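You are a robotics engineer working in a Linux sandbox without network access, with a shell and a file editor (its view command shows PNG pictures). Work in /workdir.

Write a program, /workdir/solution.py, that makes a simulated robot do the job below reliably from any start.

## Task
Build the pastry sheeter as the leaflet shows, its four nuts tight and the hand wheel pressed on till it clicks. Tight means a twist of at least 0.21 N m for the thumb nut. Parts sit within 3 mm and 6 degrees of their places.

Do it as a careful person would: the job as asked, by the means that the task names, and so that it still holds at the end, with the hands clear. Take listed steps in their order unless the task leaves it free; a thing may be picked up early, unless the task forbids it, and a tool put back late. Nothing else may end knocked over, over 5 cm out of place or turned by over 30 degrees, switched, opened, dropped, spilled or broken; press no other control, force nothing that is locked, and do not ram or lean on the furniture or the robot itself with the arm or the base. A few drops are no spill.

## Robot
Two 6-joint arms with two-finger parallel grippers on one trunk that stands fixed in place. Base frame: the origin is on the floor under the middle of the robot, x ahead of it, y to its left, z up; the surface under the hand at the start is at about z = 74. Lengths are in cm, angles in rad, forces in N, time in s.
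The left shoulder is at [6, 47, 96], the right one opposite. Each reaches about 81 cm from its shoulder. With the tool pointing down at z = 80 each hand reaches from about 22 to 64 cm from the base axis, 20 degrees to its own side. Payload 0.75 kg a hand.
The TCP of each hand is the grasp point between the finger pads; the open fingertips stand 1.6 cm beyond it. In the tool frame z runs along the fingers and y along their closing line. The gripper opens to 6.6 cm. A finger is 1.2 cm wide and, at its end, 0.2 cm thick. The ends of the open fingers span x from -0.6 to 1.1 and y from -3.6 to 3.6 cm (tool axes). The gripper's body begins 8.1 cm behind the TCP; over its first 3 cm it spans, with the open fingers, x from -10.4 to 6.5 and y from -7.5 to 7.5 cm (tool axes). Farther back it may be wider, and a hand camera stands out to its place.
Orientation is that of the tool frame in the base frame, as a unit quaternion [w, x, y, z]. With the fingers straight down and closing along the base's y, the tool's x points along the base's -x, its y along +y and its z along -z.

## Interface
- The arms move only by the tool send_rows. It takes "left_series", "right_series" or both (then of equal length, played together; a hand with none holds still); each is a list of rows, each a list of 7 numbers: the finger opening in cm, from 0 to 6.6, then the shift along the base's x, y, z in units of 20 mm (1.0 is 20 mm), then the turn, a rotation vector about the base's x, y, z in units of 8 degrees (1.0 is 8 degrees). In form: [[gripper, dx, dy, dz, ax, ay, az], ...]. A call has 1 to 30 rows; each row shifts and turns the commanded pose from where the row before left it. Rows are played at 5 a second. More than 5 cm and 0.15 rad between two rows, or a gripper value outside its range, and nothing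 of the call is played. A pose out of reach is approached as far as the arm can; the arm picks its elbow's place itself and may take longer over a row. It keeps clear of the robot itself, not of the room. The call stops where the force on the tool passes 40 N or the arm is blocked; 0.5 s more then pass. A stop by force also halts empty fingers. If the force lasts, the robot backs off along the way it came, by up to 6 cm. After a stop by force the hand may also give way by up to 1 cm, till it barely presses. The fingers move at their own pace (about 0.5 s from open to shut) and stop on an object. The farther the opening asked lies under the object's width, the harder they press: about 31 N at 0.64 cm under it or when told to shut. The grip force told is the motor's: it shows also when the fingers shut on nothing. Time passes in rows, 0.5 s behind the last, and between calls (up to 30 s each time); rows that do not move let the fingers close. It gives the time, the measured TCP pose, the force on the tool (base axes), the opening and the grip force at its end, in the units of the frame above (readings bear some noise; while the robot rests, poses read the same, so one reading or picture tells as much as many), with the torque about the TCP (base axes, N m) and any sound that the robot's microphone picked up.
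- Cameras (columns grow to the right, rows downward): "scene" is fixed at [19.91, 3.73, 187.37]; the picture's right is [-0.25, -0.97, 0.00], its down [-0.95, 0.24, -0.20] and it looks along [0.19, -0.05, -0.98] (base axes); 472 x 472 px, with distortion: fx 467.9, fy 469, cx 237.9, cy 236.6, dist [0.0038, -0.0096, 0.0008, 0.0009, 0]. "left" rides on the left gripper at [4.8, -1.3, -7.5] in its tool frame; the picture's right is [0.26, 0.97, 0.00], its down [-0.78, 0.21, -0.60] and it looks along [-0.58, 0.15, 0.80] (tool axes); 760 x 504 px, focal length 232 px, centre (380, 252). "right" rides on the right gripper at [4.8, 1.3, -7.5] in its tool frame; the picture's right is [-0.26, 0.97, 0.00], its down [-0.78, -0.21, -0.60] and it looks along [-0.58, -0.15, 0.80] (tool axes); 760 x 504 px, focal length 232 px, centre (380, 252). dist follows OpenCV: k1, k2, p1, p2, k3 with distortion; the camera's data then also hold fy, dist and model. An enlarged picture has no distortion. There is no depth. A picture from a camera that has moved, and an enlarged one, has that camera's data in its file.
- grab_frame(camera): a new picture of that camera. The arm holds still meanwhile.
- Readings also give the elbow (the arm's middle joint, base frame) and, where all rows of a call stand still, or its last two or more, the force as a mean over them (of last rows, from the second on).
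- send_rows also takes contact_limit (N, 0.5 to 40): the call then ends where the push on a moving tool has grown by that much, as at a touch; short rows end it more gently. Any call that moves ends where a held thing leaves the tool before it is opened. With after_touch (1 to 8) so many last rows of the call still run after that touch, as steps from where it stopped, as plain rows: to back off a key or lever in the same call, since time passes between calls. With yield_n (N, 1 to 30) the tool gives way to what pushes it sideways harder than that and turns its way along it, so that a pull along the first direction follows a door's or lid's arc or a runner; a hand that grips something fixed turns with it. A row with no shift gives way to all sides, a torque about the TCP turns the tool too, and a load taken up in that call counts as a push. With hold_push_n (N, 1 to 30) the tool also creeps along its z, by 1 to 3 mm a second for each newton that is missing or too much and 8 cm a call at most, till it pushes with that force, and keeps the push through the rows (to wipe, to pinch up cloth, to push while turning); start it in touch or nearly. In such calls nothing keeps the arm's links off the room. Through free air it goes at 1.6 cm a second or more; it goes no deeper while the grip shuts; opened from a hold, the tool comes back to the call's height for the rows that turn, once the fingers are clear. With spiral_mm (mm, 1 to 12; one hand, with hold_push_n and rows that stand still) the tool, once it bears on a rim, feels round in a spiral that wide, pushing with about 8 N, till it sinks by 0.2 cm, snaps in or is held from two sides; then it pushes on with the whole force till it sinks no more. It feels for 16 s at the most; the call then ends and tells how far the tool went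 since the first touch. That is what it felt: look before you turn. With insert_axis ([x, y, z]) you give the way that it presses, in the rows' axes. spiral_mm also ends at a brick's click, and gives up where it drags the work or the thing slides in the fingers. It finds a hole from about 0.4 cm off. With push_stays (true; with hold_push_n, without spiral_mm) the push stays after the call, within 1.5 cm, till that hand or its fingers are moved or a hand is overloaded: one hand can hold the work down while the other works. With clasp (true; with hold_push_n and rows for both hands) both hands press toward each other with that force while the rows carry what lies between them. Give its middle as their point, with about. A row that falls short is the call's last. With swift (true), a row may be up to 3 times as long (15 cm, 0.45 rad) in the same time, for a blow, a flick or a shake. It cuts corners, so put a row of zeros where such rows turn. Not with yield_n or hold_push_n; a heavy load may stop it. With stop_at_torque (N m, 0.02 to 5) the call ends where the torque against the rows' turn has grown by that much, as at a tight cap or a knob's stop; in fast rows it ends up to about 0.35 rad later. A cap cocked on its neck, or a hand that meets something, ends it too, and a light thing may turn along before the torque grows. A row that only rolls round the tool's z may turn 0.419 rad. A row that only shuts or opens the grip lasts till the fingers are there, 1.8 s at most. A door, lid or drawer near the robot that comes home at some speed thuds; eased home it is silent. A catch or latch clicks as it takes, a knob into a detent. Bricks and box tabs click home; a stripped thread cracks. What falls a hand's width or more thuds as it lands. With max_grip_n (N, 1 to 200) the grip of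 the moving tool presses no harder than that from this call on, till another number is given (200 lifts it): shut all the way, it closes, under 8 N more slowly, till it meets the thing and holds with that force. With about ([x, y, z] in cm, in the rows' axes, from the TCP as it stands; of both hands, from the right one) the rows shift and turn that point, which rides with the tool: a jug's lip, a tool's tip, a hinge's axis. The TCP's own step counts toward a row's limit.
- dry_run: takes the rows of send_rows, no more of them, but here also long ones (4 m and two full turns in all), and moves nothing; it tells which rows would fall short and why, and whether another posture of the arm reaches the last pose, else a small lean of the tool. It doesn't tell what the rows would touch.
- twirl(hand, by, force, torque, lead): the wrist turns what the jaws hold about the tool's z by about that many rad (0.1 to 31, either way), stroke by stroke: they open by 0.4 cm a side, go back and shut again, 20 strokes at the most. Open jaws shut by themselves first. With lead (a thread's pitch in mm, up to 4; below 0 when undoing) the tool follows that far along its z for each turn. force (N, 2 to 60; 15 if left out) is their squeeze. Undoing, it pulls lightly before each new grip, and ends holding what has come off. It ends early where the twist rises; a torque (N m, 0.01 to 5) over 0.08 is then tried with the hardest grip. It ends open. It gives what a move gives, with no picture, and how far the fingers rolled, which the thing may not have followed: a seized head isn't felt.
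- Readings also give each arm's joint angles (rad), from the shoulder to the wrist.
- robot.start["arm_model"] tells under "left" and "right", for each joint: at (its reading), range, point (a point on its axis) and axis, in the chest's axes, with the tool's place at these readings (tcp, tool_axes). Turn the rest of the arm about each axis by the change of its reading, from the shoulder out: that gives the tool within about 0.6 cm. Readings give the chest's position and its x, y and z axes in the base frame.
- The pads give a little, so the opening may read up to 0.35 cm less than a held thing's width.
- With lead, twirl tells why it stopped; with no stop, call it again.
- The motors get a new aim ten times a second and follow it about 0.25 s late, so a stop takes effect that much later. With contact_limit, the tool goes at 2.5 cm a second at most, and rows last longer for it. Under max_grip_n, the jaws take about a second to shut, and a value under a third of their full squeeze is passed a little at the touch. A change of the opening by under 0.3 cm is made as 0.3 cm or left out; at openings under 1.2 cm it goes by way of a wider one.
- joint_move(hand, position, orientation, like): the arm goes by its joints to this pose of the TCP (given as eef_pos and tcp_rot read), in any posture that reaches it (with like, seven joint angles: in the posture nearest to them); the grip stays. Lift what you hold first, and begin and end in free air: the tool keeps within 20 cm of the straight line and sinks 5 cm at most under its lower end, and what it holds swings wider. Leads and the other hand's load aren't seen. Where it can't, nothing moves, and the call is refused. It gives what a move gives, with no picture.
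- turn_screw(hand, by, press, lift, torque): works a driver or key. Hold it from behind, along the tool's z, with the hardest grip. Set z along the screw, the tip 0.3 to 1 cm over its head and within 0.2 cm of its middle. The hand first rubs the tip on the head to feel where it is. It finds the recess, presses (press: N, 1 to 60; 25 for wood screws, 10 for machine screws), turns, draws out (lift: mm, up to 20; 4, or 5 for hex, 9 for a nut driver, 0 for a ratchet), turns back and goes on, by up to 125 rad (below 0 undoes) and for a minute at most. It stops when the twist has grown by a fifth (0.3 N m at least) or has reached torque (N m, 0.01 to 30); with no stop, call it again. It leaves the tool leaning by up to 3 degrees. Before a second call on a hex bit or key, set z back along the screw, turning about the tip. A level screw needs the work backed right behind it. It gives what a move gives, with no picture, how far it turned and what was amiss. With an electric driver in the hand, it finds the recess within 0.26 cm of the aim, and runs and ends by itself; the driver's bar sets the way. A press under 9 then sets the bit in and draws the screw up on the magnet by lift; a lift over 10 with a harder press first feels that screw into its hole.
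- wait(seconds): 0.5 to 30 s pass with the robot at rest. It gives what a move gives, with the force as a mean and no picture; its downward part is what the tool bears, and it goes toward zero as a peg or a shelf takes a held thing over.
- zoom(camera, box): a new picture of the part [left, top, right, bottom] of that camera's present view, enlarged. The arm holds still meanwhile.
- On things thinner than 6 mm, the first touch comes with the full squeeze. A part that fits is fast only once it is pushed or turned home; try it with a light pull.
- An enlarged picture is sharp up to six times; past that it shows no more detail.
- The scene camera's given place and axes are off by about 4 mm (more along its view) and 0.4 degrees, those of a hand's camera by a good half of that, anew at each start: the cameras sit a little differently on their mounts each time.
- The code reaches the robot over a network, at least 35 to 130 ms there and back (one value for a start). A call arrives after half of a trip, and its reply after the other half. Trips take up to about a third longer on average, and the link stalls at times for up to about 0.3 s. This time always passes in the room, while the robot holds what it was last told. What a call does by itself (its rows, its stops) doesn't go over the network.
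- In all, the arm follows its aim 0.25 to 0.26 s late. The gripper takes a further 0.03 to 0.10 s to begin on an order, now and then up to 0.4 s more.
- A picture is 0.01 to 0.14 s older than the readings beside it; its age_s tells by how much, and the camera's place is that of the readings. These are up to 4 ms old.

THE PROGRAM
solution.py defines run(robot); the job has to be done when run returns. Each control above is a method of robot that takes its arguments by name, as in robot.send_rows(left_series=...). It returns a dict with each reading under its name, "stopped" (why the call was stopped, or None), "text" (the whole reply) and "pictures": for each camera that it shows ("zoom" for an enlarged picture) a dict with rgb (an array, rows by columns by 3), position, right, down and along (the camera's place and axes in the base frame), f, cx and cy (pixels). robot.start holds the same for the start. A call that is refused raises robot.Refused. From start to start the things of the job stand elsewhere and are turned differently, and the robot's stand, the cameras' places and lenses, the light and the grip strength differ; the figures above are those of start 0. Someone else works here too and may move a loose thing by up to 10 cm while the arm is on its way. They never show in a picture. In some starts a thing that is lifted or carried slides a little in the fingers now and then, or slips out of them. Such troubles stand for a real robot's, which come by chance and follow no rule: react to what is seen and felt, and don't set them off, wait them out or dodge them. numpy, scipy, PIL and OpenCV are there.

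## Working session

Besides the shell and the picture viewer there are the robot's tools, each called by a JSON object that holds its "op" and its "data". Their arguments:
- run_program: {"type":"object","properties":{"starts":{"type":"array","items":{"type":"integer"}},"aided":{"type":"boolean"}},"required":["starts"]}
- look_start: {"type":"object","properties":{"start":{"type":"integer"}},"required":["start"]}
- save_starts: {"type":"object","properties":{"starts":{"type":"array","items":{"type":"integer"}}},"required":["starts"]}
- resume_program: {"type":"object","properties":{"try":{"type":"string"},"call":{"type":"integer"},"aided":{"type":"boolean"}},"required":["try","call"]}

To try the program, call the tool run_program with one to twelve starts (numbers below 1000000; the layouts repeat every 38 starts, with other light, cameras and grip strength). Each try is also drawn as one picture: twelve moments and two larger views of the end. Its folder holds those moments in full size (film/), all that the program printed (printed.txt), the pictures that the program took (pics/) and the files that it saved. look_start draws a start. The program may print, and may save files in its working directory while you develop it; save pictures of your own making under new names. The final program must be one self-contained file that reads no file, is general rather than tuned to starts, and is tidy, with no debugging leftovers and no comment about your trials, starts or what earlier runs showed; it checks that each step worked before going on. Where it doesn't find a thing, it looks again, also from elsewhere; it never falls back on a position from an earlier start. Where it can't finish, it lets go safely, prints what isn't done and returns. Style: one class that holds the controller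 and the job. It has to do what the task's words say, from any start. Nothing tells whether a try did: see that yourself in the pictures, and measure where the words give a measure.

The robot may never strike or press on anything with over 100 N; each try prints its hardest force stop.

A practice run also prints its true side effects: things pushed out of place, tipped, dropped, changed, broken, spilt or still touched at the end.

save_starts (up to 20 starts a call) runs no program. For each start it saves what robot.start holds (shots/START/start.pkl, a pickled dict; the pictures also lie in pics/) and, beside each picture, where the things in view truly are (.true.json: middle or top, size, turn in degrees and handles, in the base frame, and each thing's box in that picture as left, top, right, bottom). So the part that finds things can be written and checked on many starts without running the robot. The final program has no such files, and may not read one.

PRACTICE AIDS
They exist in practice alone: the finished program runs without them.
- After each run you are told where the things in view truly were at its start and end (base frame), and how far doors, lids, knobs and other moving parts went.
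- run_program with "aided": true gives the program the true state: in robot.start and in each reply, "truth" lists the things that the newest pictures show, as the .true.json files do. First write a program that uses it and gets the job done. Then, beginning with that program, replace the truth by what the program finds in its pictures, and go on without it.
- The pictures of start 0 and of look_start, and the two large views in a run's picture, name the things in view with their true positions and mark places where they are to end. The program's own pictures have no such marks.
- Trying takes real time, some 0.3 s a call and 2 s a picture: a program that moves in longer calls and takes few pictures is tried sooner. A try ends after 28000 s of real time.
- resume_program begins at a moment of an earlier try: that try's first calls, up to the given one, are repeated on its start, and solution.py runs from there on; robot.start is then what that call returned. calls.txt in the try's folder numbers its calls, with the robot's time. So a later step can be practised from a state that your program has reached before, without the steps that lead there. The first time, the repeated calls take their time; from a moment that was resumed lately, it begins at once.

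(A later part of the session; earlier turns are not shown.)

```bash
cd /workdir && ls && wc -l src/*.py && cat src/a_geometry.py src/b_sheeter.py
```

```text
dev
mk.sh
pics
runs
shots
solution.py
src
start0
   289 src/a_geometry.py
   182 src/b_sheeter.py
   362 src/c_vision.py
   222 src/d_planning.py
   193 src/e_motion.py
   310 src/f_looking.py
   102 src/g_choosing.py
   455 src/h_job.py
  2115 total
"""Builds the pastry sheeter with both arms.

Every part is an edge model that is fitted to the pictures.  The arms calibrate
themselves on the sheeter's base, and each grasp, hand-over and insertion is
chosen for reach and clearance.  Lengths are in cm, poses are 4 x 4 matrices.
"""
import heapq
import re
from contextlib import suppress
from functools import lru_cache
from itertools import islice, product
from types import SimpleNamespace as Record

import cv2
import numpy as np
from scipy.optimize import least_squares
from scipy.spatial import ConvexHull
from scipy.spatial.transform import Rotation

TABLE, FAR_EDGE = 74.0, 61.0
WORK_AREA = ((17.0, 79.0), (-66.0, 54.0))
UP = np.array([0.0, 0.0, 1.0])
inverse = np.linalg.inv
length = np.linalg.norm


# ---------------------------------------------------------------- poses

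def frame(rotation=np.eye(3), position=(0, 0, 0)):
    pose = np.eye(4)
    pose[:3, :3], pose[:3, 3] = rotation, position
    return pose


def shift(x, y, z):
    return frame(position=(x, y, z))


def spin(axis, angle):
    """Turn about axis 0, 1 or 2 by one angle or an array of them, in rad."""
    pose = np.tile(np.eye(4), np.shape(angle) + (1, 1))
    i, j = (axis + 1) % 3, (axis + 2) % 3
    pose[..., i, i] = pose[..., j, j] = np.cos(angle)
    pose[..., j, i], pose[..., i, j] = np.sin(angle), -np.sin(angle)
    return pose


def turn(axis, degrees):
    return spin(axis, np.radians(degrees))


def lifted(pose, height, way=UP):
    """The pose moved along a direction by one distance or an array of them."""
    moved = pose + np.zeros(np.shape(height) + (1, 1))
    moved[..., :3, 3] += np.multiply.outer(height, way)
    return moved


def carry(pose, points):
    return points @ np.swapaxes(pose[..., :3, :3], -1, -2) + pose[..., None, :3, 3]


def to_vector(pose):
    return np.r_[Rotation.from_matrix(pose[:3, :3]).as_rotvec(), pose[:3, 3]]


def to_pose(vector):
    return frame(Rotation.from_rotvec(vector[:3]).as_matrix(), vector[3:])


def apart(a, b):
    """Distance and angle (degrees) between two poses."""
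    step = to_vector(inverse(a) @ b)
    return length(step[3:]), np.degrees(length(step[:3]))


def pointing_down(direction):
    """The smallest turn that makes a direction point down."""
    axis = np.cross(direction, -UP) + (1e-9, 0, 0)
    return to_pose(np.r_[axis / length(axis) * np.arctan2(length(axis), -direction[2]), 0, 0, 0])


def upright(pose, height):
    """The level pose with the same heading, at the given height."""
    return shift(*pose[:2, 3], height) @ spin(2, np.arctan2(pose[1, 0], pose[0, 0]))


# ---------------------------------------------------------------- the arms

SHOULDER = {"left": np.array([6.0, 47.0, 96.0]), "right": np.array([6.0, -47.0, 96.0])}
JOINT_SIGNS = {"left": np.array([-1, 1, 1, -1, 1, -1]), "right": np.ones(6)}
UPPER_ARM, FOREARM, HAND_LENGTH = (5.955, 0.0, 30.0), 30.0, 19.98
JOINT_LIMITS = np.array([[-2.0, -1.2, 0.5, -2.6, 0.3, -2.95], [2.0, 1.2, 2.9, 2.6, 2.1, 2.95]])
JOINT_LEVERS = np.array([50.0, 50.0, 35.0, 20.0, 20.0, 8.0])
ARM_ERRORS = np.r_[np.radians([1.5, 1.5, 1.5, 4, 4, 4, 0.3, 0.3, 0.3]), 0.25, 0.25, 0.25]  # joints, camera mount
FULL_STRETCH, FULL_MOMENT = 59.2, 37.5
FINGERS_DOWN = turn(1, 180)
PAD = np.array([0.25, 0.0, 0.9])
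WIDEST = 6.6


def arm_frames(side, joints):
    """Poses of the elbow, the wrist and the tool."""
    q = np.moveaxis(joints, -1, 0)
    elbow = shift(*SHOULDER[side]) @ spin(2, q[0]) @ spin(1, q[1]) @ shift(*UPPER_ARM)
    wrist = elbow @ spin(1, q[2]) @ shift(0, 0, FOREARM) @ spin(2, q[3]) @ spin(1, q[4])
    return elbow, wrist, wrist @ spin(2, q[5]) @ shift(0, 0, HAND_LENGTH)


def tool_at(side, joints):
    return arm_frames(side, joints)[2]


def joints_for(side, tool, limit=FULL_STRETCH + 0.4):
    """Joint angles for tool poses, and the stretch from shoulder to wrist that they ask for."""
    x, y, z = np.moveaxis(tool[..., :3, 3] - HAND_LENGTH * tool[..., :3, 2] - SHOULDER[side], -1, 0)
    upper, crook = length(UPPER_ARM), np.arctan2(UPPER_ARM[0], UPPER_ARM[2])
    waist, stretch = np.arctan2(y, x), np.sqrt(x * x + y * y + z * z)
    bend = np.arccos((np.clip(stretch, 5, limit) ** 2 - upper ** 2 - FOREARM ** 2) / (2 * upper * FOREARM))
    pitch = np.arctan2(np.hypot(x, y), z) - np.arctan2(FOREARM * np.sin(bend), upper + FOREARM * np.cos(bend))
    rest = spin(1, -pitch - bend) @ spin(2, -waist) @ tool
    joints = (waist, pitch - crook, bend + crook, np.arctan2(rest[..., 1, 2], rest[..., 0, 2]),
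              np.arccos(np.clip(rest[..., 2, 2], -1, 1)), np.arctan2(rest[..., 2, 1], -rest[..., 2, 0]))
    return np.stack(joints, -1), stretch


def moments(joints, load):
    """How hard the arm's weight and a load bear on the shoulder and the elbow, as their sag in mrad."""
    q = np.moveaxis(joints, -1, 0)
    elbow = UPPER_ARM[0] * np.cos(q[1]) + UPPER_ARM[2] * np.sin(q[1])
    forearm = FOREARM * np.sin(q[1] + q[2])
    hand = HAND_LENGTH * (np.sin(q[1] + q[2]) * np.cos(q[4]) + np.cos(q[1] + q[2]) * np.sin(q[4]) * np.cos(q[3]))
    return (0.30 * elbow + 0.25 * (elbow + forearm) + (0.09 + 0.5 * load) * (elbow + forearm + hand),
            0.14 * forearm + (0.05 + 0.5 * load) * (forearm + hand))


def joint_play(joints, load):
    """Middle and half width of the band in which a joint's command may lie without moving it."""
    on_shoulder, on_elbow = moments(joints, load)
    middle = np.array([0, -on_shoulder, -on_elbow, 0, 0, 0])
    half = np.array([2.8, 8 + 0.5 * abs(on_shoulder), 4.5 + 0.6 * abs(on_elbow), 3.5, 4.5, 2.5])
    return middle / 1000, half / 1000


# ---------------------------------------------------------------- shapes

def sketch(**fields):
    """A shape: visible edges (points, tangents, radii, weights) and convex solids (planes, corners, dots)."""
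    empty = dict(points=(0, 3), tangents=(0, 3), radii=(0,), weights=(0,),
                 planes=(0, 10, 4), bounds=(0, 4), corners=(0, 3), dots=(0, 3))
    return Record(**{name: np.asarray(fields.get(name, np.zeros(size)), float) for name, size in empty.items()})


def join(*shapes):
    return Record(**{name: np.concatenate([vars(s)[name] for s in shapes]) for name in vars(sketch())})


def moved(shape, pose):
    rotation = pose[:3, :3].T
    normals = shape.planes[..., :3] @ rotation
    offsets = shape.planes[..., 3:] - normals @ pose[:3, 3:]
    return sketch(points=carry(pose, shape.points), tangents=shape.tangents @ rotation, radii=shape.radii,
                  weights=shape.weights, planes=np.concatenate([normals, offsets], -1),
                  bounds=np.c_[carry(pose, shape.bounds[:, :3]), shape.bounds[:, 3]],
                  corners=carry(pose, shape.corners), dots=carry(pose, shape.dots))


def line(a, b, radius=0.0, weight=1.0):
    """A straight edge; with a radius, one outline of the cylinder round it."""
    a, b = np.asarray(a, float), np.asarray(b, float)
    size = length(b - a)
    count = int(size / (0.2 + size / 100)) + 1
    return sketch(points=a + np.outer((np.arange(count) + 0.5) / count, b - a), radii=[radius] * count,
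                  tangents=[(b - a) / size] * count, weights=[weight] * count)


def ring(centre, axis, radius, arc=(0, 360), weight=1.0):
    count = int(max(18, radius * 30) * (arc[1] - arc[0]) / 360)
    turns = turn(axis, arc[0] + (np.arange(count) + 0.5) / count * (arc[1] - arc[0]))
    return sketch(points=centre + radius * turns[:, :3, (axis + 1) % 3], tangents=turns[:, :3, (axis + 2) % 3],
                  radii=[0] * count, weights=[weight] * count)


def solid(first, second):
    """The convex body between two polygons with the same number of corners."""
    corners = np.r_[first, second].astype(float)
    planes = ConvexHull(corners).equations
    planes = planes[np.unique(planes.round(4) + 0.0, axis=0, return_index=True)[1]]
    ends = zip(np.r_[first, first, second], np.r_[second, np.roll(first, 1, 0), np.roll(second, 1, 0)])
    dots = np.concatenate([np.linspace(a, b, int(length(b - a) / 0.9) + 2) for a, b in ends])
    middle = corners.mean(0)
    return sketch(planes=[np.resize(planes, (10, 4))], corners=np.resize(corners, (16, 3)),
                  dots=np.unique(dots, axis=0), bounds=[np.r_[middle, length(corners - middle, axis=1).max()]])


def rectangle(xs, ys, z):
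    return np.array([(xs[0], ys[0], z), (xs[1], ys[0], z), (xs[1], ys[1], z), (xs[0], ys[1], z)])


def slab(xs, ys, zs):
    return solid(rectangle(xs, ys, zs[0]), rectangle(xs, ys, zs[1]))


def box(xs, ys, zs):
    low, high = rectangle(xs, ys, zs[0]), rectangle(xs, ys, zs[1])
    ends = zip(np.r_[low, low, high], np.r_[high, np.roll(low, 1, 0), np.roll(high, 1, 0)])
    return join(solid(low, high), *(line(a, b) for a, b in ends))


def rod(centre, axis, radius, span, rims=(None, None), weight=1.0):
    """A cylinder; rims gives the radii of the rings seen at its ends (0: none, None: its own)."""
    ends = [np.array(centre, float) + along * np.eye(3)[axis] for along in span]
    octagon = radius * turn(axis, np.arange(8) * 45)[:, :3, (axis + 1) % 3]
    rings = [ring(end, axis, rim or radius, weight=weight) for end, rim in zip(ends, rims) if rim != 0]
    outlines = [line(*ends, sign * radius, weight) for sign in (1, -1)]
    return join(solid(ends[0] + octagon, ends[1] + octagon), *rings, *outlines)


def drilled(size, holes, radius):
    x, y, z = size
    return join(box((-x / 2, x / 2), (-y / 2, y / 2), (0, z)),
                *(ring((*hole, level), 2, radius) for hole in holes for level in (0, z)))


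def bearing_block(height, grooves):
    shape = drilled((8.0, 2.0, height), [(2.8, 0), (-2.8, 0)], 0.48)
    for level in grooves:
        cut = (np.abs(shape.points[:, 0]) < 0.65) & (np.abs(shape.points[:, 2] - level) < 0.1)
        shape.weights[cut] = 0
        arc = (90, 270) if level else (-90, 90)
        shape = join(shape, *(ring((0, y, level), 1, 0.625, arc, 2) for y in (1, -1)),
                     *(line((x, -1, level), (x, 1, level)) for x in (0.625, -0.625)))
    return shape


def roller(stub):
    extension = [rod((0, 0, 0), 0, 0.6, (9.8, stub), (0, None), 4)] if stub > 9.8 else []
    return join(rod((0, 0, 0), 0, 2.0, (-7.5, 7.5)), rod((0, 0, 0), 0, 0.6, (-9.8, -7.5), (None, 0), 2),
                rod((0, 0, 0), 0, 0.6, (7.5, 9.8), (0, 0 if extension else None), 2), *extension)


@lru_cache
def gripper(opening):
    half = opening / 2
    pieces = [slab((-2.8, 2.5), (-7.6, 7.6), (-10.3, -7.4)), slab((4.0, 6.4), (-2.4, 2.4), (-9.2, -6.9)),
              slab((-7.5, 2.0), (-2.0, 2.0), (-14.0, -11.0)), slab((-3.5, 3.5), (-3.5, 3.5), (-23.0, -14.0)),
              solid(*(np.array([(-10.5, y, -9.4), (-6.0, y, -11.0), (-7.5, y, -14.0), (-11.4, y, -12.3)])
                      for y in (-2.3, 2.3)))]
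    for sign in (1, -1):
        root = sign * (half + 0.35), sign * (half + 2.75)
        tip = rectangle((-0.4, 0.9), (sign * half, sign * (half + 0.22)), 1.6)
        pieces += [solid(tip, rectangle((-2.4, 2.6), root, -4.0)), slab((-2.8, 2.8), root, (-7.4, -4.0))]
    return join(*pieces)


def filled(shape):
    """Points along a shape's edges and across its middle."""
    return np.r_[shape.dots, shape.dots * (1, 0.33, 1)]


def depth_outside(points, planes):
    """How far each point lies outside the nearest of the solids."""
    flat = planes.transpose(1, 0, 2).reshape(-1, 4).astype(np.float32)
    heights = flat[:, :3] @ points.T.astype(np.float32) + flat[:, 3:]
    return heights.reshape(10, len(planes), -1).max(0).min(0)


def off_the_robot(points):
    """How far points lie outside the zone that the robot keeps free round its platform and its shoulders."""
    x, y, z = np.moveaxis(points, -1, 0)
    return np.minimum(np.maximum(x - 18.5, z - 84.4), np.maximum(np.hypot(x - 6, np.abs(y) - 47) - 9.8, z - 104))


def clearance(shape, poses, world, care=3.0, floor=TABLE):
    """The gap between the shape at each pose and the world's solids, the table or the robot, at most care."""
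    dots = carry(poses, shape.dots)
    gaps = np.minimum(np.minimum(dots[..., 2] - floor, off_the_robot(dots)), care)
    low, high = dots.min((0, 1)) - care, dots.max((0, 1)) + care
    middles, radii = world.bounds[:, :3], world.bounds[:, 3]
    near = length(middles - np.clip(middles, low, high), axis=1) < radii
    if near.any():
        inside = dots[..., 2] < world.corners[:, 2].max() + care
        gaps[inside] = np.minimum(gaps[inside], depth_outside(dots[inside], world.planes[near]))
    gaps = gaps.min(1)
    others = world.dots[((world.dots > low) & (world.dots < high)).all(1)][::2]
    if len(others):
        local = carry(inverse(poses), others).reshape(-1, 3)
        gaps = np.minimum(gaps, depth_outside(local, shape.planes).reshape(len(poses), -1).min(1))
    return gaps


# ---------------------------------------------------------------- the sheeter

PLATE, SUPPORT_TOP, THREAD_FOOT, POST_TOP = 1.3, 6.9, 12.9, 14.25
THREAD_LENGTH, PITCH = 0.75, 0.125
FINE_LEANS = range(-50, 51, 5)
POSTS = list(product((8.8, -8.8), (2.8, -2.8)))


def sheeter_base():
    """The base; its feed side, with the long pegs, is towards -y and its hand wheel towards +x."""
    pieces = [box((-10.95, 10.95), (-8.95, 8.95), (0, PLATE))]
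    for x, y in POSTS:
        pieces += [rod((x, y, 0), 2, 0.395, (PLATE, POST_TOP - 0.1), (0, 0)), ring((x, y, POST_TOP), 2, 0.29)]
    for x, (y, top) in product((6.0, -6.0), ((-5.5, 8.7), (5.5, 7.3))):
        pieces.append(box((x - 0.67, x + 0.67), (y - 2.47, y + 2.47), (PLATE, SUPPORT_TOP - 0.03)))
        for peg in (y - 1.5, y + 1.5):
            pieces += [rod((x, peg, 0), 2, 0.29, (SUPPORT_TOP, top - 0.1), (0, 0), 2),
                       ring((x, peg, top), 2, 0.22, weight=2)]
    return join(*pieces)


def hand_wheel():
    return join(rod((0, 0, 0), 2, 3.6, (0, 0.78)), ring((0, 0, 0), 2, 0.63),
                rod((0, 0, 0), 2, 1.2, (0.78, 2.8), (None, 0)), ring((0, 0, 3.0), 2, 1.0),
                rod((2.7, 0, 0), 2, 0.7, (0.78, 4.8), (None, 0), 2), ring((2.7, 0, 5.1), 2, 0.4))


def thumb_nut():
    return join(rod((0, 0, 0), 2, 1.385, (0.51, 1.5), (1.365, 1.353)), ring((0, 0, 1.5), 2, 0.48, weight=2),
                rod((0, 0, 0), 2, 0.78, (0, 0.51), (None, 0), 0.3), ring((0, 0, 0), 2, 0.46))


def grasps(points, width, yaws=(0, 180), leans=range(-50, 51, 10), heft=0.1):
    """Tool poses in a part's frame that put the pads on the points, leaning about the closing line."""
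    return [Record(pose=shift(*point) @ turn(2, yaw) @ turn(1, lean) @ FINGERS_DOWN @ shift(*-PAD), width=width,
                   cost=heft * point[0] ** 2, square=None, final=True, sink=0.0)
            for point, yaw, lean in product(points, yaws, leans)]


def fingertip_level(tool, opening):
    return carry(tool, gripper(opening).corners[-64:])[:, 2].min()


def askew(holds, tilts=range(-24, 25, 8), yaws=range(-42, 43, 14)):
    """Grasps that meet a part at an angle.  They reach farther, but only serve to bring it nearer."""
    turned = []
    for grasp, tilt, yaw in product(holds, tilts, yaws):
        pad, angle = carry(grasp.pose, PAD[None])[0], np.radians(np.hypot(tilt, yaw))
        slant = to_pose(np.r_[np.radians(tilt) * np.cross(grasp.pose[:3, 1], UP), pad])
        pose = slant @ turn(2, yaw) @ shift(*-pad) @ grasp.pose
        width = round(min(grasp.width / np.cos(angle) + 2 * np.tan(angle), WIDEST), 1)
        rise = min(fingertip_level(grasp.pose, width), 0.3) - fingertip_level(pose, min(width + 1.2, WIDEST))
        if angle and rise < 0.9:
            turned.append(Record(pose=lifted(pose, max(rise, 0)), width=width, square=grasp.pose, final=False,
                                 cost=grasp.cost + 2 + (tilt / 10) ** 2 + abs(yaw) / 12, sink=0.0))
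    return turned


def lying(shape, roll, pitch=0):
    """The pose in which a shape rests with its middle over the origin, rolled about its length or stood on end."""
    turned = turn(1, pitch) @ turn(0, roll)
    corners = carry(turned, shape.corners)
    return shift(*-corners[:16, :2].mean(0), -corners[:, 2].min()) @ turned


def fallen(stance, holds):
    """Grasps, given for a part as it lies in a stance, that only serve to stand it up again."""
    back = inverse(stance)
    return [Record(**{**vars(grasp), "pose": back @ grasp.pose, "final": False,
                      "square": None if grasp.square is None else back @ grasp.square}) for grasp in holds]


def kind(name, shape, colour, holds, count=2, alike=turn(2, [0, 180]), headings=(0,), rests=((0,),), rescues=(),
         stand=None, mass=0.05, flip=None, sure=0.44):
    """A kind of part.

    alike are the turns that leave it the same; headings and flip leave only its outline the same.  Its first stance
    is the one in which it is laid out; rescues are further grasps for when it has fallen.  A close fit is trusted
    from the score sure on.
    """
    stances = [shift(0, 0, -stand.corners[:, 2].min())] if stand else []
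    return Record(name=name, shape=shape, colour=colour, grasps=holds, count=count, alike=alike, headings=headings,
                  stances=stances + [lying(shape, *rest) for rest in rests], rescues=list(rescues), stand=stand,
                  mass=mass, flip=flip, sure=sure)


def block_kind(colour, height, grooves):
    shape = bearing_block(height, grooves)
    points = [(x, 0, height - 1.0) for x in (-3.2, -1.6, 0, 1.6, 3.2)]
    holds = grasps(points, 2.0, leans=FINE_LEANS) + askew(grasps(points[1:4:2], 2.0))
    across = grasps([(x, 0, 1.3) for x in (-3, -1.6, 1.6, 3)], height)
    across += askew(grasps([(0, 0, 1.3)], height), (-14, 0, 14), (-14, 0, 14))
    rests = [(0,), (90,), (0, 90)] + [(-90,), (180,)] * (len(grooves) == 1)
    return kind(colour + " block", shape, colour, holds, rests=rests, flip=lying(shape, 180) if len(grooves) == 1 else None,
                rescues=fallen(lying(shape, 90), across) + fallen(lying(shape, 180), holds))


def roller_kind(name, stub):
    cradle = join(*(slab((x - 0.7, x + 0.7), (-3.8, 3.8), (-3.0, 0.8)) for x in (8.4, -8.4)))
    ends = (0,) if stub > 9.8 else (0, 180)
    alike = np.array([turn(2, end) @ turn(0, roll) for end in ends for roll in range(0, 360, 10)])
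    holds = grasps([(x, 0, 0.25) for x in (-3, -1.5, 0, 1.5, 3)], 4.0, heft=0.4)
    return kind(name, roller(stub), "steel", holds, 1, alike, stand=cradle, mass=0.3,
                flip=turn(2, 180) if stub > 9.8 else None, sure=0.4)


def bed_kind():
    """A bed that lies flat on the table is pinched with the fingertips sunk down to the table."""
    holds = grasps([(x, 0, 0.35) for x in (-6, -4.5, -3, -1.5, 0, 1.5, 3, 4.5, 6)], 5.8, heft=0.25)
    for grasp in grasps([(x, 0, 0) for x in (-1.5, 0, 1.5)], 5.8, heft=0.5):
        pose = lifted(grasp.pose, 0.4 - fingertip_level(grasp.pose, 5.8))
        holds.append(Record(**{**vars(grasp), "pose": pose, "sink": 0.4, "cost": grasp.cost + 3 + 20 * pose[0, 2] ** 2}))
    rack = join(slab((-4.8, 4.8), (-4.5, 4.5), (-1.15, -0.7)),
                *(slab((x - 0.7, x + 0.7), (-4.5, 4.5), (-1.15, 0)) for x in (4, -4)))
    return kind("dough bed", drilled((14.8, 5.8, 0.5), list(product((6, -6), (1.5, -1.5))), 0.38), "steel", holds,
                stand=rack, mass=0.1, sure=0.52)


def guide_kind():
    shape = drilled((5.4, 1.4, 1.8), [(1.5, 0), (-1.5, 0)], 0.38)
    ends = grasps([(0, 0, 1.2)], 5.4, (90, 270), FINE_LEANS)
    holds = grasps([(x, 0, 1.2) for x in (-2, -1, 0, 1, 2)], 1.4, leans=FINE_LEANS) + ends
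    holds += askew(grasps([(0, 0, 1.2)], 1.4, leans=FINE_LEANS), yaws=range(-56, 57, 14))
    across = grasps([(0, 0, 1.15)], 1.8)
    rescues = across + askew(across) + grasps([(0, -0.35, 1.15)], 5.4, (90, 270))
    return kind("dough guide", shape, "yellow", holds, rests=[(0,), (90,)], rescues=fallen(lying(shape, 90), rescues))


def wheel_kind():
    rescues = [grasp for stance in turn(0, 90) @ turn(2, np.arange(-225, 46, 30))
               for grasp in fallen(stance, grasps([(0, -0.39, 2.8)], 0.78, leans=(-30, 0, 30)))]
    holds = grasps([(0, 0, 2.0)], 2.35, range(0, 360, 15))
    holds += askew(grasps([(0, 0, 2.1)], 2.35, range(0, 360, 30)), (-20, -10, 10, 20), (0,))
    return kind("hand wheel", hand_wheel(), "black", holds, 1, turn(2, [0]), range(0, 360, 12), [(0,), (180,)], rescues,
                mass=0.1, sure=0.36)


def nut_kind():
    shape, holds = thumb_nut(), grasps([(0, 0, 1.15)], 2.75, (0,), FINE_LEANS)
    rescues = (fallen(lying(shape, 180), holds) + fallen(lying(shape, 0, 90), grasps([(0, 0, 1.4)], 2.75))
               + fallen(lying(shape, 90), grasps([(0, 0.25, 1.4)], 1.5)))
    return kind("thumb nut", shape, "yellow", holds, 4, turn(2, np.arange(0, 360, 15)), rests=[(0,), (90,), (180,)],
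                rescues=rescues, mass=0.0, flip=shift(0, 0, 2.01) @ turn(0, 180))


BASE = kind("base", sheeter_base(), "green", [], 1, turn(2, [0]), (0, 180))
BRIDGE = kind("bridge plate", join(drilled((20.0, 8.0, 0.6), POSTS, 0.48), box((-3.9, 3.9), (-0.75, 0.75), (0.6, 3.0))),
              "green", grasps([(x, 0, 1.8) for x in (-2.4, -1.2, 0, 1.2, 2.4)], 1.5, heft=0.4), 1, mass=0.2)
BED, GUIDE, WHEEL, NUT = bed_kind(), guide_kind(), wheel_kind(), nut_kind()
LONG_ROLLER, SHORT_ROLLER = roller_kind("long-axle roller", 12.8), roller_kind("short-axle roller", 9.8)
BLACK, RED, WHITE = block_kind("black", 4.2, [4.2]), block_kind("red", 4.4, [0, 4.4]), block_kind("white", 2.4, [0])
KINDS = (BASE, BRIDGE, BED, LONG_ROLLER, SHORT_ROLLER, WHEEL, RED, BLACK, WHITE, GUIDE, NUT)


def seat(part, pose, entry, fall=0.0, way=UP, free=None, tilts=(0,)):
    """A part's place on the base.

    It meets its pins entry before it and may be let go up to fall before it.  Where the arm does not reach otherwise,
    it may be set on the pins at one of the tilts, and then rights itself.
    """
    turns = part.alike if free is None else free
    slants = shift(0, 0, 0.15) @ turn(0, tilts) @ shift(0, 0, -0.15)
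    return Record(kind=part, pose=pose, entry=entry, fall=fall, way=np.array(way, float),
                  poses=(pose @ slants[:, None] @ turns).reshape(-1, 4, 4), tilts=np.repeat(np.abs(tilts), len(turns)))


def block_seats(part, level):
    return [seat(part, shift(x, 0, level) @ turn(2, 90), POST_TOP - level, min(4.0, THREAD_FOOT - level - 0.6))
            for x in (8.8, -8.8)]


SEATS = [seat(BED, shift(0, 5.5, SUPPORT_TOP), 0.4, tilts=(0, -5, 5)),
         seat(BED, shift(0, -5.5, SUPPORT_TOP), 1.8, 0.6, tilts=(0, -5, 5, -10, 10)),
         *(seat(GUIDE, shift(x, -5.5, 7.4) @ turn(2, 90), 1.3, 0.3, tilts=range(-16, 17, 4)) for x in (6, -6)),
         *block_seats(BLACK, PLATE), seat(LONG_ROLLER, shift(0, 0, PLATE + 4.2), 4.0, 3.0),
         *block_seats(RED, PLATE + 4.2), seat(SHORT_ROLLER, shift(0, 0, PLATE + 8.6), 2.0, 1.0),
         *block_seats(WHITE, PLATE + 8.6), seat(BRIDGE, shift(0, 0, PLATE + 11.0), POST_TOP - PLATE - 11.0),
         *(seat(NUT, shift(x, y, THREAD_FOOT + THREAD_LENGTH), 0.6) for x, y in POSTS),
         seat(WHEEL, shift(10.8, 0, PLATE + 4.2) @ turn(1, 90), 2.0, way=(1, 0, 0),
              free=turn(2, np.arange(0, 360, 15)))]
```

```bash
cd /workdir && cat src/d_planning.py src/g_choosing.py
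```

```text
# ---------------------------------------------------------------- choosing grasps

HOPELESS, RELAY = 65.0, 5.0
TAKING, LEAVING, NUT_OPENING = (1.2,), (0.0, 0.6), 4.2
TIGHT, LEAST_TIGHT = 0.30, 0.23  # N m over the twist that the wrist shows when a nut runs free
BULK = np.array([(x, side * y, z) for side in (1, -1) for x, y, z in (
    (-2.8, 7.6, -7.4), (2.5, 7.6, -7.4), (6.4, 2.4, -6.9), (-10.5, 2.3, -9.4), (-11.4, 2.3, -12.3), (0, 3.5, -23.0))])


def strain(hand, tools, load=0.0):
    """What it costs an arm to hold its tool at the poses: stretch, load, joint limits, lean, and what is round it."""
    if tools.size > 200_000 and len(tools) > 1:
        return np.concatenate([strain(hand, half, load) for half in np.array_split(tools, 2)])
    joints, stretch = joints_for(hand.side, tools)
    joints = joints - hand.offsets
    room = np.minimum(joints - JOINT_LIMITS[0], JOINT_LIMITS[1] - joints).min(-1)
    bulk = carry(tools, BULK)
    x, _, z = np.moveaxis(bulk, -1, 0)
    beyond = (x - 0.25 * (z - TABLE)).max(-1) - np.maximum(hand.far_edge, tools[..., 0, 3] + 3)
    lean = np.degrees(np.arccos(np.clip(-tools[..., 2, 2], -1, 1)))
    return (np.interp(stretch, (52, 56, 58.3, FULL_STRETCH, 59.4), (0, 0.5, 3, 10, 100))
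            + np.interp(room, (-0.02, 0, 0.2), (100, 3, 0)) + np.interp(beyond, (0, 3, 5), (0, 10, 100))
            + np.interp(moments(joints, load)[0] - hand.strength, (-2.5, -1, 0), (0, 3, 40))
            + np.interp((z - hand.floor[cell_of(bulk)]).min(-1), (0.5, 1, 2.5, 6), (100, 8, 2, 0)) + (lean / 35) ** 2
            + np.interp(off_the_robot(bulk).min(-1), (-0.1, 0, 1.5), (100, 2, 0)))


def vantages(hand, target):
    """Tool poses above everything from which a hand's camera sees a point, and the camera's distances from it."""
    towards = np.degrees(np.arctan2(*(target - SHOULDER[hand.side])[1::-1]))
    spots = np.array([shift(*target[:2], z) @ turn(2, towards + side) @ shift(-back, 0, 0) @ turn(2, -side)
                      for z, side, back in product((94, 99), (-50, 0, 50), (0, 7, 14, 21))])
    leans = turn(0, [-25, 0, 25])[:, None, None] @ turn(1, [0, -15, -30])[:, None] @ turn(2, np.arange(0, 360, 30))
    tools = (spots[:, None] @ leans.reshape(-1, 4, 4) @ FINGERS_DOWN).reshape(-1, 4, 4)
    ray = carry(inverse(tools @ hand.mount), target[None])[:, 0]
    good = ((strain(hand, tools) < 3) & (joints_for(hand.side, tools)[1] < 57) & (np.abs(ray[:, 0]) < 0.6 * ray[:, 2])
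            & (np.abs(ray[:, 1] + 0.2 * ray[:, 2]) < 0.3 * ray[:, 2]) & (carry(tools, BULK)[..., 2].min(1) > 94))
    return tools[good], length(ray[good], axis=1)


def crowding(gaps):
    return np.interp(gaps, (0.03, 0.15, 0.5, 1.0), (100, 3, 0.5, 0))


def spread_for(grasp, slack):
    return round(min(grasp.width + slack, WIDEST), 1)


def site(part, poses, world, slacks, entry=3.0, fall=0.0, way=UP, tilts=0.0, costs=0.0, final=False):
    """Where a part is taken or left: its poses there, their tilts and costs, and the fingers' slacks."""
    return Record(poses=poses, world=world, slacks=slacks, entry=entry, fall=fall, way=way, known={}, final=final,
                  tilts=tilts + np.zeros(len(poses)), costs=costs + tilts / 2, load=part.mass)


def site_strain(hand, grasp_poses, place):
    tools = place.poses @ grasp_poses[..., None, :, :]
    before = lifted(tools, place.entry + 1, place.way)
    return np.maximum(strain(hand, tools, place.load), strain(hand, before, place.load)) + place.costs


def approach(hand, grasp, place):
    """The best way for a hand with a grasp to work at a site: the part's pose, and how early to let go."""
    key = hand.side, grasp.pose.tobytes()
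    if key not in place.known:
        best, costs = Record(cost=HOPELESS, pose=None, fall=0.0), site_strain(hand, grasp.pose, place)
        for k in np.argsort(costs)[:8 + len(costs) // 12]:
            if costs[k] >= best.cost:
                break
            low, high = np.maximum((0, place.fall), 0.045 * place.tilts[k])
            falls = np.linspace(low, high, int((high - low) / 0.3) + 1)
            tools = lifted(place.poses[k] @ grasp.pose, np.r_[falls, high + 1.5, high + 3.5], place.way)
            gaps = np.min([clearance(gripper(spread_for(grasp, slack)), tools, place.world, 1.3)
                           for slack in place.slacks], 0) - np.r_[0 * falls, 0.15, 0.3]
            totals = costs[k] + crowding(np.minimum.accumulate(gaps[::-1])[::-1][:-2]) + 1.5 * falls
            if totals.min() < best.cost:
                best = Record(cost=totals.min(), pose=place.poses[k], fall=falls[totals.argmin()])
        place.known[key] = best
    return place.known[key]


def least(outcomes):
    return min(filter(None, outcomes), key=lambda outcome: outcome.cost, default=None)


def ranked(options, rough, exact):
    """The outcomes of the options from the cheapest up.  An exact cost is never under the rough one."""
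    waiting = []
    for k in [*np.argsort(rough)[:np.sum(np.less(rough, HOPELESS))], None]:
        while waiting and waiting[0][0] < (HOPELESS if k is None else rough[k]):
            yield heapq.heappop(waiting)[2]
        if k is not None:
            outcome = exact(*options[k])
            heapq.heappush(waiting, (outcome.cost, k, outcome))


def cheapest(options, rough, exact, patience=np.inf):
    """The best outcome that turns up before so many workable options have been tried; None if all are hopeless."""
    best, lowest = None, HOPELESS
    for k in np.argsort(rough):
        if rough[k] >= lowest or patience <= 0:
            break
        outcome = exact(*options[k])
        if outcome.cost < lowest:
            best, lowest = outcome, outcome.cost
        patience -= outcome.cost < HOPELESS
    return best


def ways(hand, holds, places, part=None):
    """The ways in which a hand can work at all the sites with one grasp, from the best on."""
    extra = np.array([grasp.cost for grasp in holds]) + (part.doubt if part else 0.0)
    poses = np.reshape([grasp.pose for grasp in holds], (-1, 4, 4))

    def exact(grasp, cost):
        for place in places:
            cost += approach(hand, grasp, place).cost if cost < HOPELESS else 0
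        return Record(cost=cost, part=part, hand=hand, grasp=grasp, meeting=None,
                      pose=approach(hand, grasp, places[0]).pose if places else None)

    rough = extra.copy()
    for place in places:
        hopeful = np.flatnonzero(rough < HOPELESS)
        for some in np.array_split(hopeful, 1 + len(hopeful) * len(place.poses) // 50_000):
            rough[some] += site_strain(hand, poses[some], place).min(1)
    return ranked(list(zip(holds, extra)), rough, exact)


def meeting_in_air(part, giver, give, taker, take, world):
    """A pose in which one hand can hold a part out for the other."""
    aloft = shift(0, 0, 200)
    holding = moved(gripper(spread_for(give, 1.2)), aloft @ give.pose)
    turns, gaps = part.alike, np.inf
    for coming, going in ((0, 0), (2.5, 0), (5, 0), (0, 2.5), (0, 5)):
        tools = lifted(aloft @ turns @ take.pose @ shift(0, 0, -coming), going, give.pose[:3, 2])
        gaps = np.minimum(gaps, clearance(gripper(spread_for(take, 1.2)), tools, holding, 2.0))
        turns, gaps = turns[gaps >= 1.0], gaps[gaps >= 1.0]
        if not len(turns):
            return None
    takes = turns @ take.pose
    tilts = np.array([pointing_down(give.pose[:3, 2] + tool[:3, 2]) for tool in takes])
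    spots = np.array([shift(x, y, z) @ turn(2, yaw) for x, y, z, yaw in
                      product((30, 38), (-10, 0, 10), (86, 96), range(0, 360, 20))])
    poses = spots[:, None] @ tilts
    costs = (strain(giver, poses @ give.pose, part.mass) + strain(taker, poses @ takes, part.mass) + 3 * (2.0 - gaps)
             + (poses[..., 2, 3] - 86) / 10)

    def exact(k, j):
        gap = min(clearance(shape, np.array([poses[k, j] @ local]), world)[0] for shape, local in (
            (part.shape, np.eye(4)), (gripper(WIDEST), give.pose), (gripper(WIDEST), takes[j])))
        return Record(cost=costs[k, j] + np.interp(gap, (1, 3), (100, 0)), pose=poses[k, j], taker=taker, take=take,
                      turn=turns[j])

    return cheapest(list(enumerate(costs.argmin(1))), costs.min(1), exact)


def meeting_on_table(part, giver, give, taker, take, world, poses):
    """A free spot at which one hand can set a part down for the other, or for itself."""
    alike = part.alike[part.alike[:, 2, 2] > 0.99][::2 if len(part.alike) > 4 else 1]
    for tools in (give.pose[None], alike @ take.pose):
        slopes = poses[:, 2] @ tools
        poses = poses[((np.abs(slopes[..., 1]) < 0.5) & (slopes[..., 2] < -0.45)).any(0)]
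    poses = poses[(strain(giver, poses @ give.pose) < 12) & (length(poses[:, :3, 3] - SHOULDER[taker.side], axis=1) < 72)]
    risks = 6 * (poses[:, 2, 2] < 0.5) + np.maximum(poses[:, 0, 3] - 54, 0) / 2
    costs = risks + strain(giver, poses @ give.pose) + strain(taker, poses[:, None] @ alike @ take.pose).min(1)

    def exact(k):
        way = approach(giver, give, site(part, poses[k, None], world, LEAVING, fall=0.9 * (part is BED)))
        onward = approach(taker, take, site(part, poses[k] @ alike, world, TAKING)).cost if way.pose is not None else 0
        return Record(cost=risks[k] + way.cost + onward, pose=poses[k], fall=way.fall, taker=None)

    some = np.argsort(costs)[:150]
    return cheapest(some[:, None], costs[some], exact, 6)


def best_push(hand, part, way, distance, world):
    """The best pose from which a hand's shut fingertips can push a part along the table, and how far they go."""
    body = moved(part.kind.shape, part.pose)
    middle, (bottom, top) = body.bounds[0, :3], np.percentile(body.dots[:, 2], (0, 100))
    level = max(bottom - 0.2, TABLE + min(0.4, (top - TABLE) / 4))
    backs = np.arange(0, 12, 0.2)
    edge = backs[depth_outside(middle - np.outer(backs, way), body.planes) < 0.1].max()
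    headings = turn(2, np.arange(0, 360, 30))
    leans = (headings[:, None, None] @ turn(1, [10, 20, 30, 38, 46])[:, None] @ headings @ FINGERS_DOWN).reshape(-1, 4, 4)
    tools = shift(*middle[:2], 0) @ leans @ shift(-0.25, 0, -1.6)
    tools[:, 2, 3] += [level - fingertip_level(tool, 0.0) for tool in tools]
    leads = np.repeat([1.2, 2.2, 3.4], len(tools))
    tools = np.concatenate([lifted(tools, -edge - lead, way) for lead in np.unique(leads)])
    costs = np.maximum(strain(hand, lifted(tools, 3.0)), strain(hand, lifted(tools, distance + 1, way)))
    costs += strain(hand, tools) / 2 + leads + 40 * (hand.floor[cell_of(carry(tools, PAD[None])[:, 0])] - TABLE)

    def exact(tool, lead, cost):
        gaps = clearance(gripper(0.0), lifted(tool, np.arange(0, lead + 0.5, 0.25), way), body, 1.0, floor=0)
        reach = 0.25 * np.argmax(gaps < 0.1) + distance
        path = np.r_[lifted(tool, [1.5, 3.0]), lifted(tool, np.linspace(0, reach, 6), way)]
        gap = min(gaps[0], clearance(gripper(0.0), path, world, 1.0, floor=0).min()) if gaps[0] > 0.2 else 0
        return Record(cost=cost + 2 * crowding(gap), hand=hand, tool=tool, way=way, reach=reach, distance=distance)

    some = np.argsort(costs)[:400]
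    return cheapest(list(zip(tools[some], leads[some], costs[some])), costs[some], exact, 5)


def best_stroke(hand, nut, world):
    """The arc over which a hand can best turn a nut clockwise, leaning towards its shoulder if it has to.

    The more it leans, the more samples of the twist it takes to tell when the nut is tight.
    """
    best, angles = Record(worth=0.0), np.arange(0, -4 * np.pi, -0.1)
    for lean in (0, -10, 10, -20, 20, -30, 30):
        grasp = turn(1, lean) @ FINGERS_DOWN @ shift(0, 0, -1.1)
        grasp = lifted(grasp, 0.35 - fingertip_level(grasp, 2.7))
        tools = nut @ spin(2, angles) @ grasp
        costs = strain(hand, tools)
        good = (costs < 3.5) & (clearance(gripper(NUT_OPENING), tools, world, 1.0) > 0.15)
        for run in np.split(np.arange(len(angles)), np.flatnonzero(~good)):
            run = run[good[run]]
            worth = len(run) / (3 + costs[run].mean() + abs(lean) / 8) if len(run) > 4 else 0.0
            if worth > best.worth:
                best = Record(worth=worth, hand=hand, grasp=spin(2, angles[run[0]]) @ grasp, arc=0.1 * (len(run) - 1),
                              samples=1 + abs(lean) // 6)
    return best

    # ------------------------------------------------------------ choosing

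    def seat_site(self, seat, world):
        way = self.base[:3, :3] @ seat.way
        return site(seat.kind, self.base @ seat.poses, world, LEAVING, seat.entry, seat.fall, way, seat.tilts,
                    final=True)

    def free_spots(self, part, stance):
        """Poses in which a kind of part would have room on the bare table."""
        free = self.bare.copy()
        for shape, pose in self.standing():
            free[footprint(shape, pose)] = False
        room = CELL * cv2.distanceTransform(np.pad(free, 1).astype(np.uint8), cv2.DIST_L2, 5)[1:-1, 1:-1]
        spots = np.array([shift(x, y, TABLE) for x, y in GROUND[::8, ::8][room[::8, ::8] > 1.5]]).reshape(-1, 4, 4)
        stances = stance @ part.alike[::len(part.alike) // 4 or 1] if abs(stance[2, 2]) < 0.5 else [stance]
        groups = (spots @ turn(2, heading) @ rest for rest, heading in product(stances, range(0, 360, 30)))
        return np.concatenate([poses[room[cell_of(carry(poses, filled(part.shape)))].min(1) > 0.7] for poses in groups])

    def resting_site(self, part):
        """Some free places on the table for a part; the more central and the nearer to upright, the better."""
        hand, poses, costs = self.holder(part), [], []
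        for stance in part.kind.stances[bool(part.kind.stand):]:
            spots, same = self.free_spots(part.kind, stance), stance @ part.kind.alike
            awkward = np.maximum(24 - length(spots[:, :2, 3] - self.base[:2, 3], axis=1), 0)
            awkward += strain(hand, spots @ hand.grasp.pose) if hand else 0
            for y in (-28, 0, 28):
                near = spots[np.argsort(length(spots[:, :2, 3] - (35, y), axis=1) + 2 * awkward)[:40]]
                poses += list(near)
                costs += list(np.abs(near[:, 1, 3]) / 10 + 15 * (1 - stance[2, 2]) - 10 * np.abs(same[:, 2, 0]).max())
        if not poses:
            raise RuntimeError(f"there is no room for the {part.kind.name}")
        return site(part.kind, np.array(poses), self.world(), LEAVING, fall=1.5, costs=np.array(costs))

    def picks(self, part, world, count, goal=None):
        """For each hand, the best few ways to take a part, or to go on holding it; with a goal, to leave it there."""
        holder = self.holder(part)
        holds = [holder.grasp] if holder else part.kind.grasps + (part.kind.rescues if part.stray else [])
        places = [] if holder else [site(part.kind, part.pose @ part.kind.alike, world, TAKING)]
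        on_pins = not holder and any(self.is_on(seat, part.pose, 0.8, seat.entry) for seat in self.open_seats(part.kind))
        if on_pins or goal and goal.final:
            holds = [grasp for grasp in holds if grasp.final]
        places += [goal] if goal else []
        return [way for hand in ([holder] if holder else self.hands)
                for way in islice(ways(hand, holds, places, part), count)]

    def machine_before(self, seat):
        """The machine as it will stand when a seat is to be filled."""
        earlier = SEATS[:[other is seat for other in SEATS].index(True)]
        return join(moved(BASE.shape, self.base), *(moved(s.kind.shape, self.base @ s.pose) for s in earlier))

    def plan(self, parts, seat, ahead=False):
        """The best way to bring one of the parts to its seat: a pick, and a meeting if one grasp will not do.

        With ahead, the seat's turn has not come, and the part is only to be laid ready for it.
        """
        goal = self.seat_site(seat, self.machine_before(seat) if ahead else self.world(without=parts))
        world = self.world()
        later = join(world, goal.world) if ahead else world
        best = least(way for part in parts * (not ahead) for way in self.picks(part, world, 1, goal))
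        limit = best.cost - 1 - 2 * RELAY * best.part.relays if best else HOPELESS
        if limit < RELAY:
            return best

        def relayed(pick, take):
            both = seat.kind, pick.hand, pick.grasp, take.hand, take.grasp, later
            meeting = meeting_on_table(*both, spots) if take.grasp.sink or not seat.kind.stand else None
            if not (meeting or ahead or take.grasp.sink or take.hand is pick.hand):
                meeting = meeting_in_air(*both)
            cost = pick.cost + RELAY + take.cost + (meeting.cost / 2 if meeting else HOPELESS)
            return Record(**{**vars(pick), "meeting": meeting, "cost": cost})

        stances = seat.kind.stances[bool(seat.kind.stand):][:None if parts[0].stray and seat.kind is not WHEEL else 1]
        spots = np.concatenate([self.free_spots(seat.kind, stance) for stance in stances])
        count = None if seat.kind.stand else 40 if parts[0].stray else 20
        holds = [grasp for grasp in seat.kind.grasps if grasp.final]
        pairs = [(pick, take) for pick, take in product(
            [pick for part in parts for pick in self.picks(part, world, count)],
            [take for hand in self.hands for take in islice(ways(hand, holds, [goal]), count)])
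            if pick.cost + RELAY + take.cost < limit]
        other = cheapest(pairs, [pick.cost + RELAY + take.cost for pick, take in pairs], relayed, 6)
        return other if other and other.cost < limit + 1 else best

    def pick_cost(self, part, world):
        return min((way.cost for way in self.picks(part, world, 1)), default=HOPELESS)

    def plan_nudge(self, part):
        """The best push that takes a part to a place where it can be gripped."""
        world = self.world(without=[part])

        def pushes(way, distance):
            path = lifted(part.pose, np.arange(1, distance + 0.5), way)
            if (clearance(part.kind.shape, lifted(path, 0.4), world).min() > 0.1
                    and not self.scenery[cell_of(carry(path[-1], part.kind.shape.dots))].any()):
                push = least(best_push(hand, part, way, distance, world) for hand in self.hands)
                if push:
                    push.cost += self.pick_cost(Record(**{**vars(part), "pose": path[-1]}), world)
                    return push if push.cost < HOPELESS else None

        options = (least(pushes(way, distance) for way in turn(2, np.arange(0, 360, 30))[:, :3, 0])
                   for distance in (4, 8, 12))
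        return next(filter(None, options), None)
```

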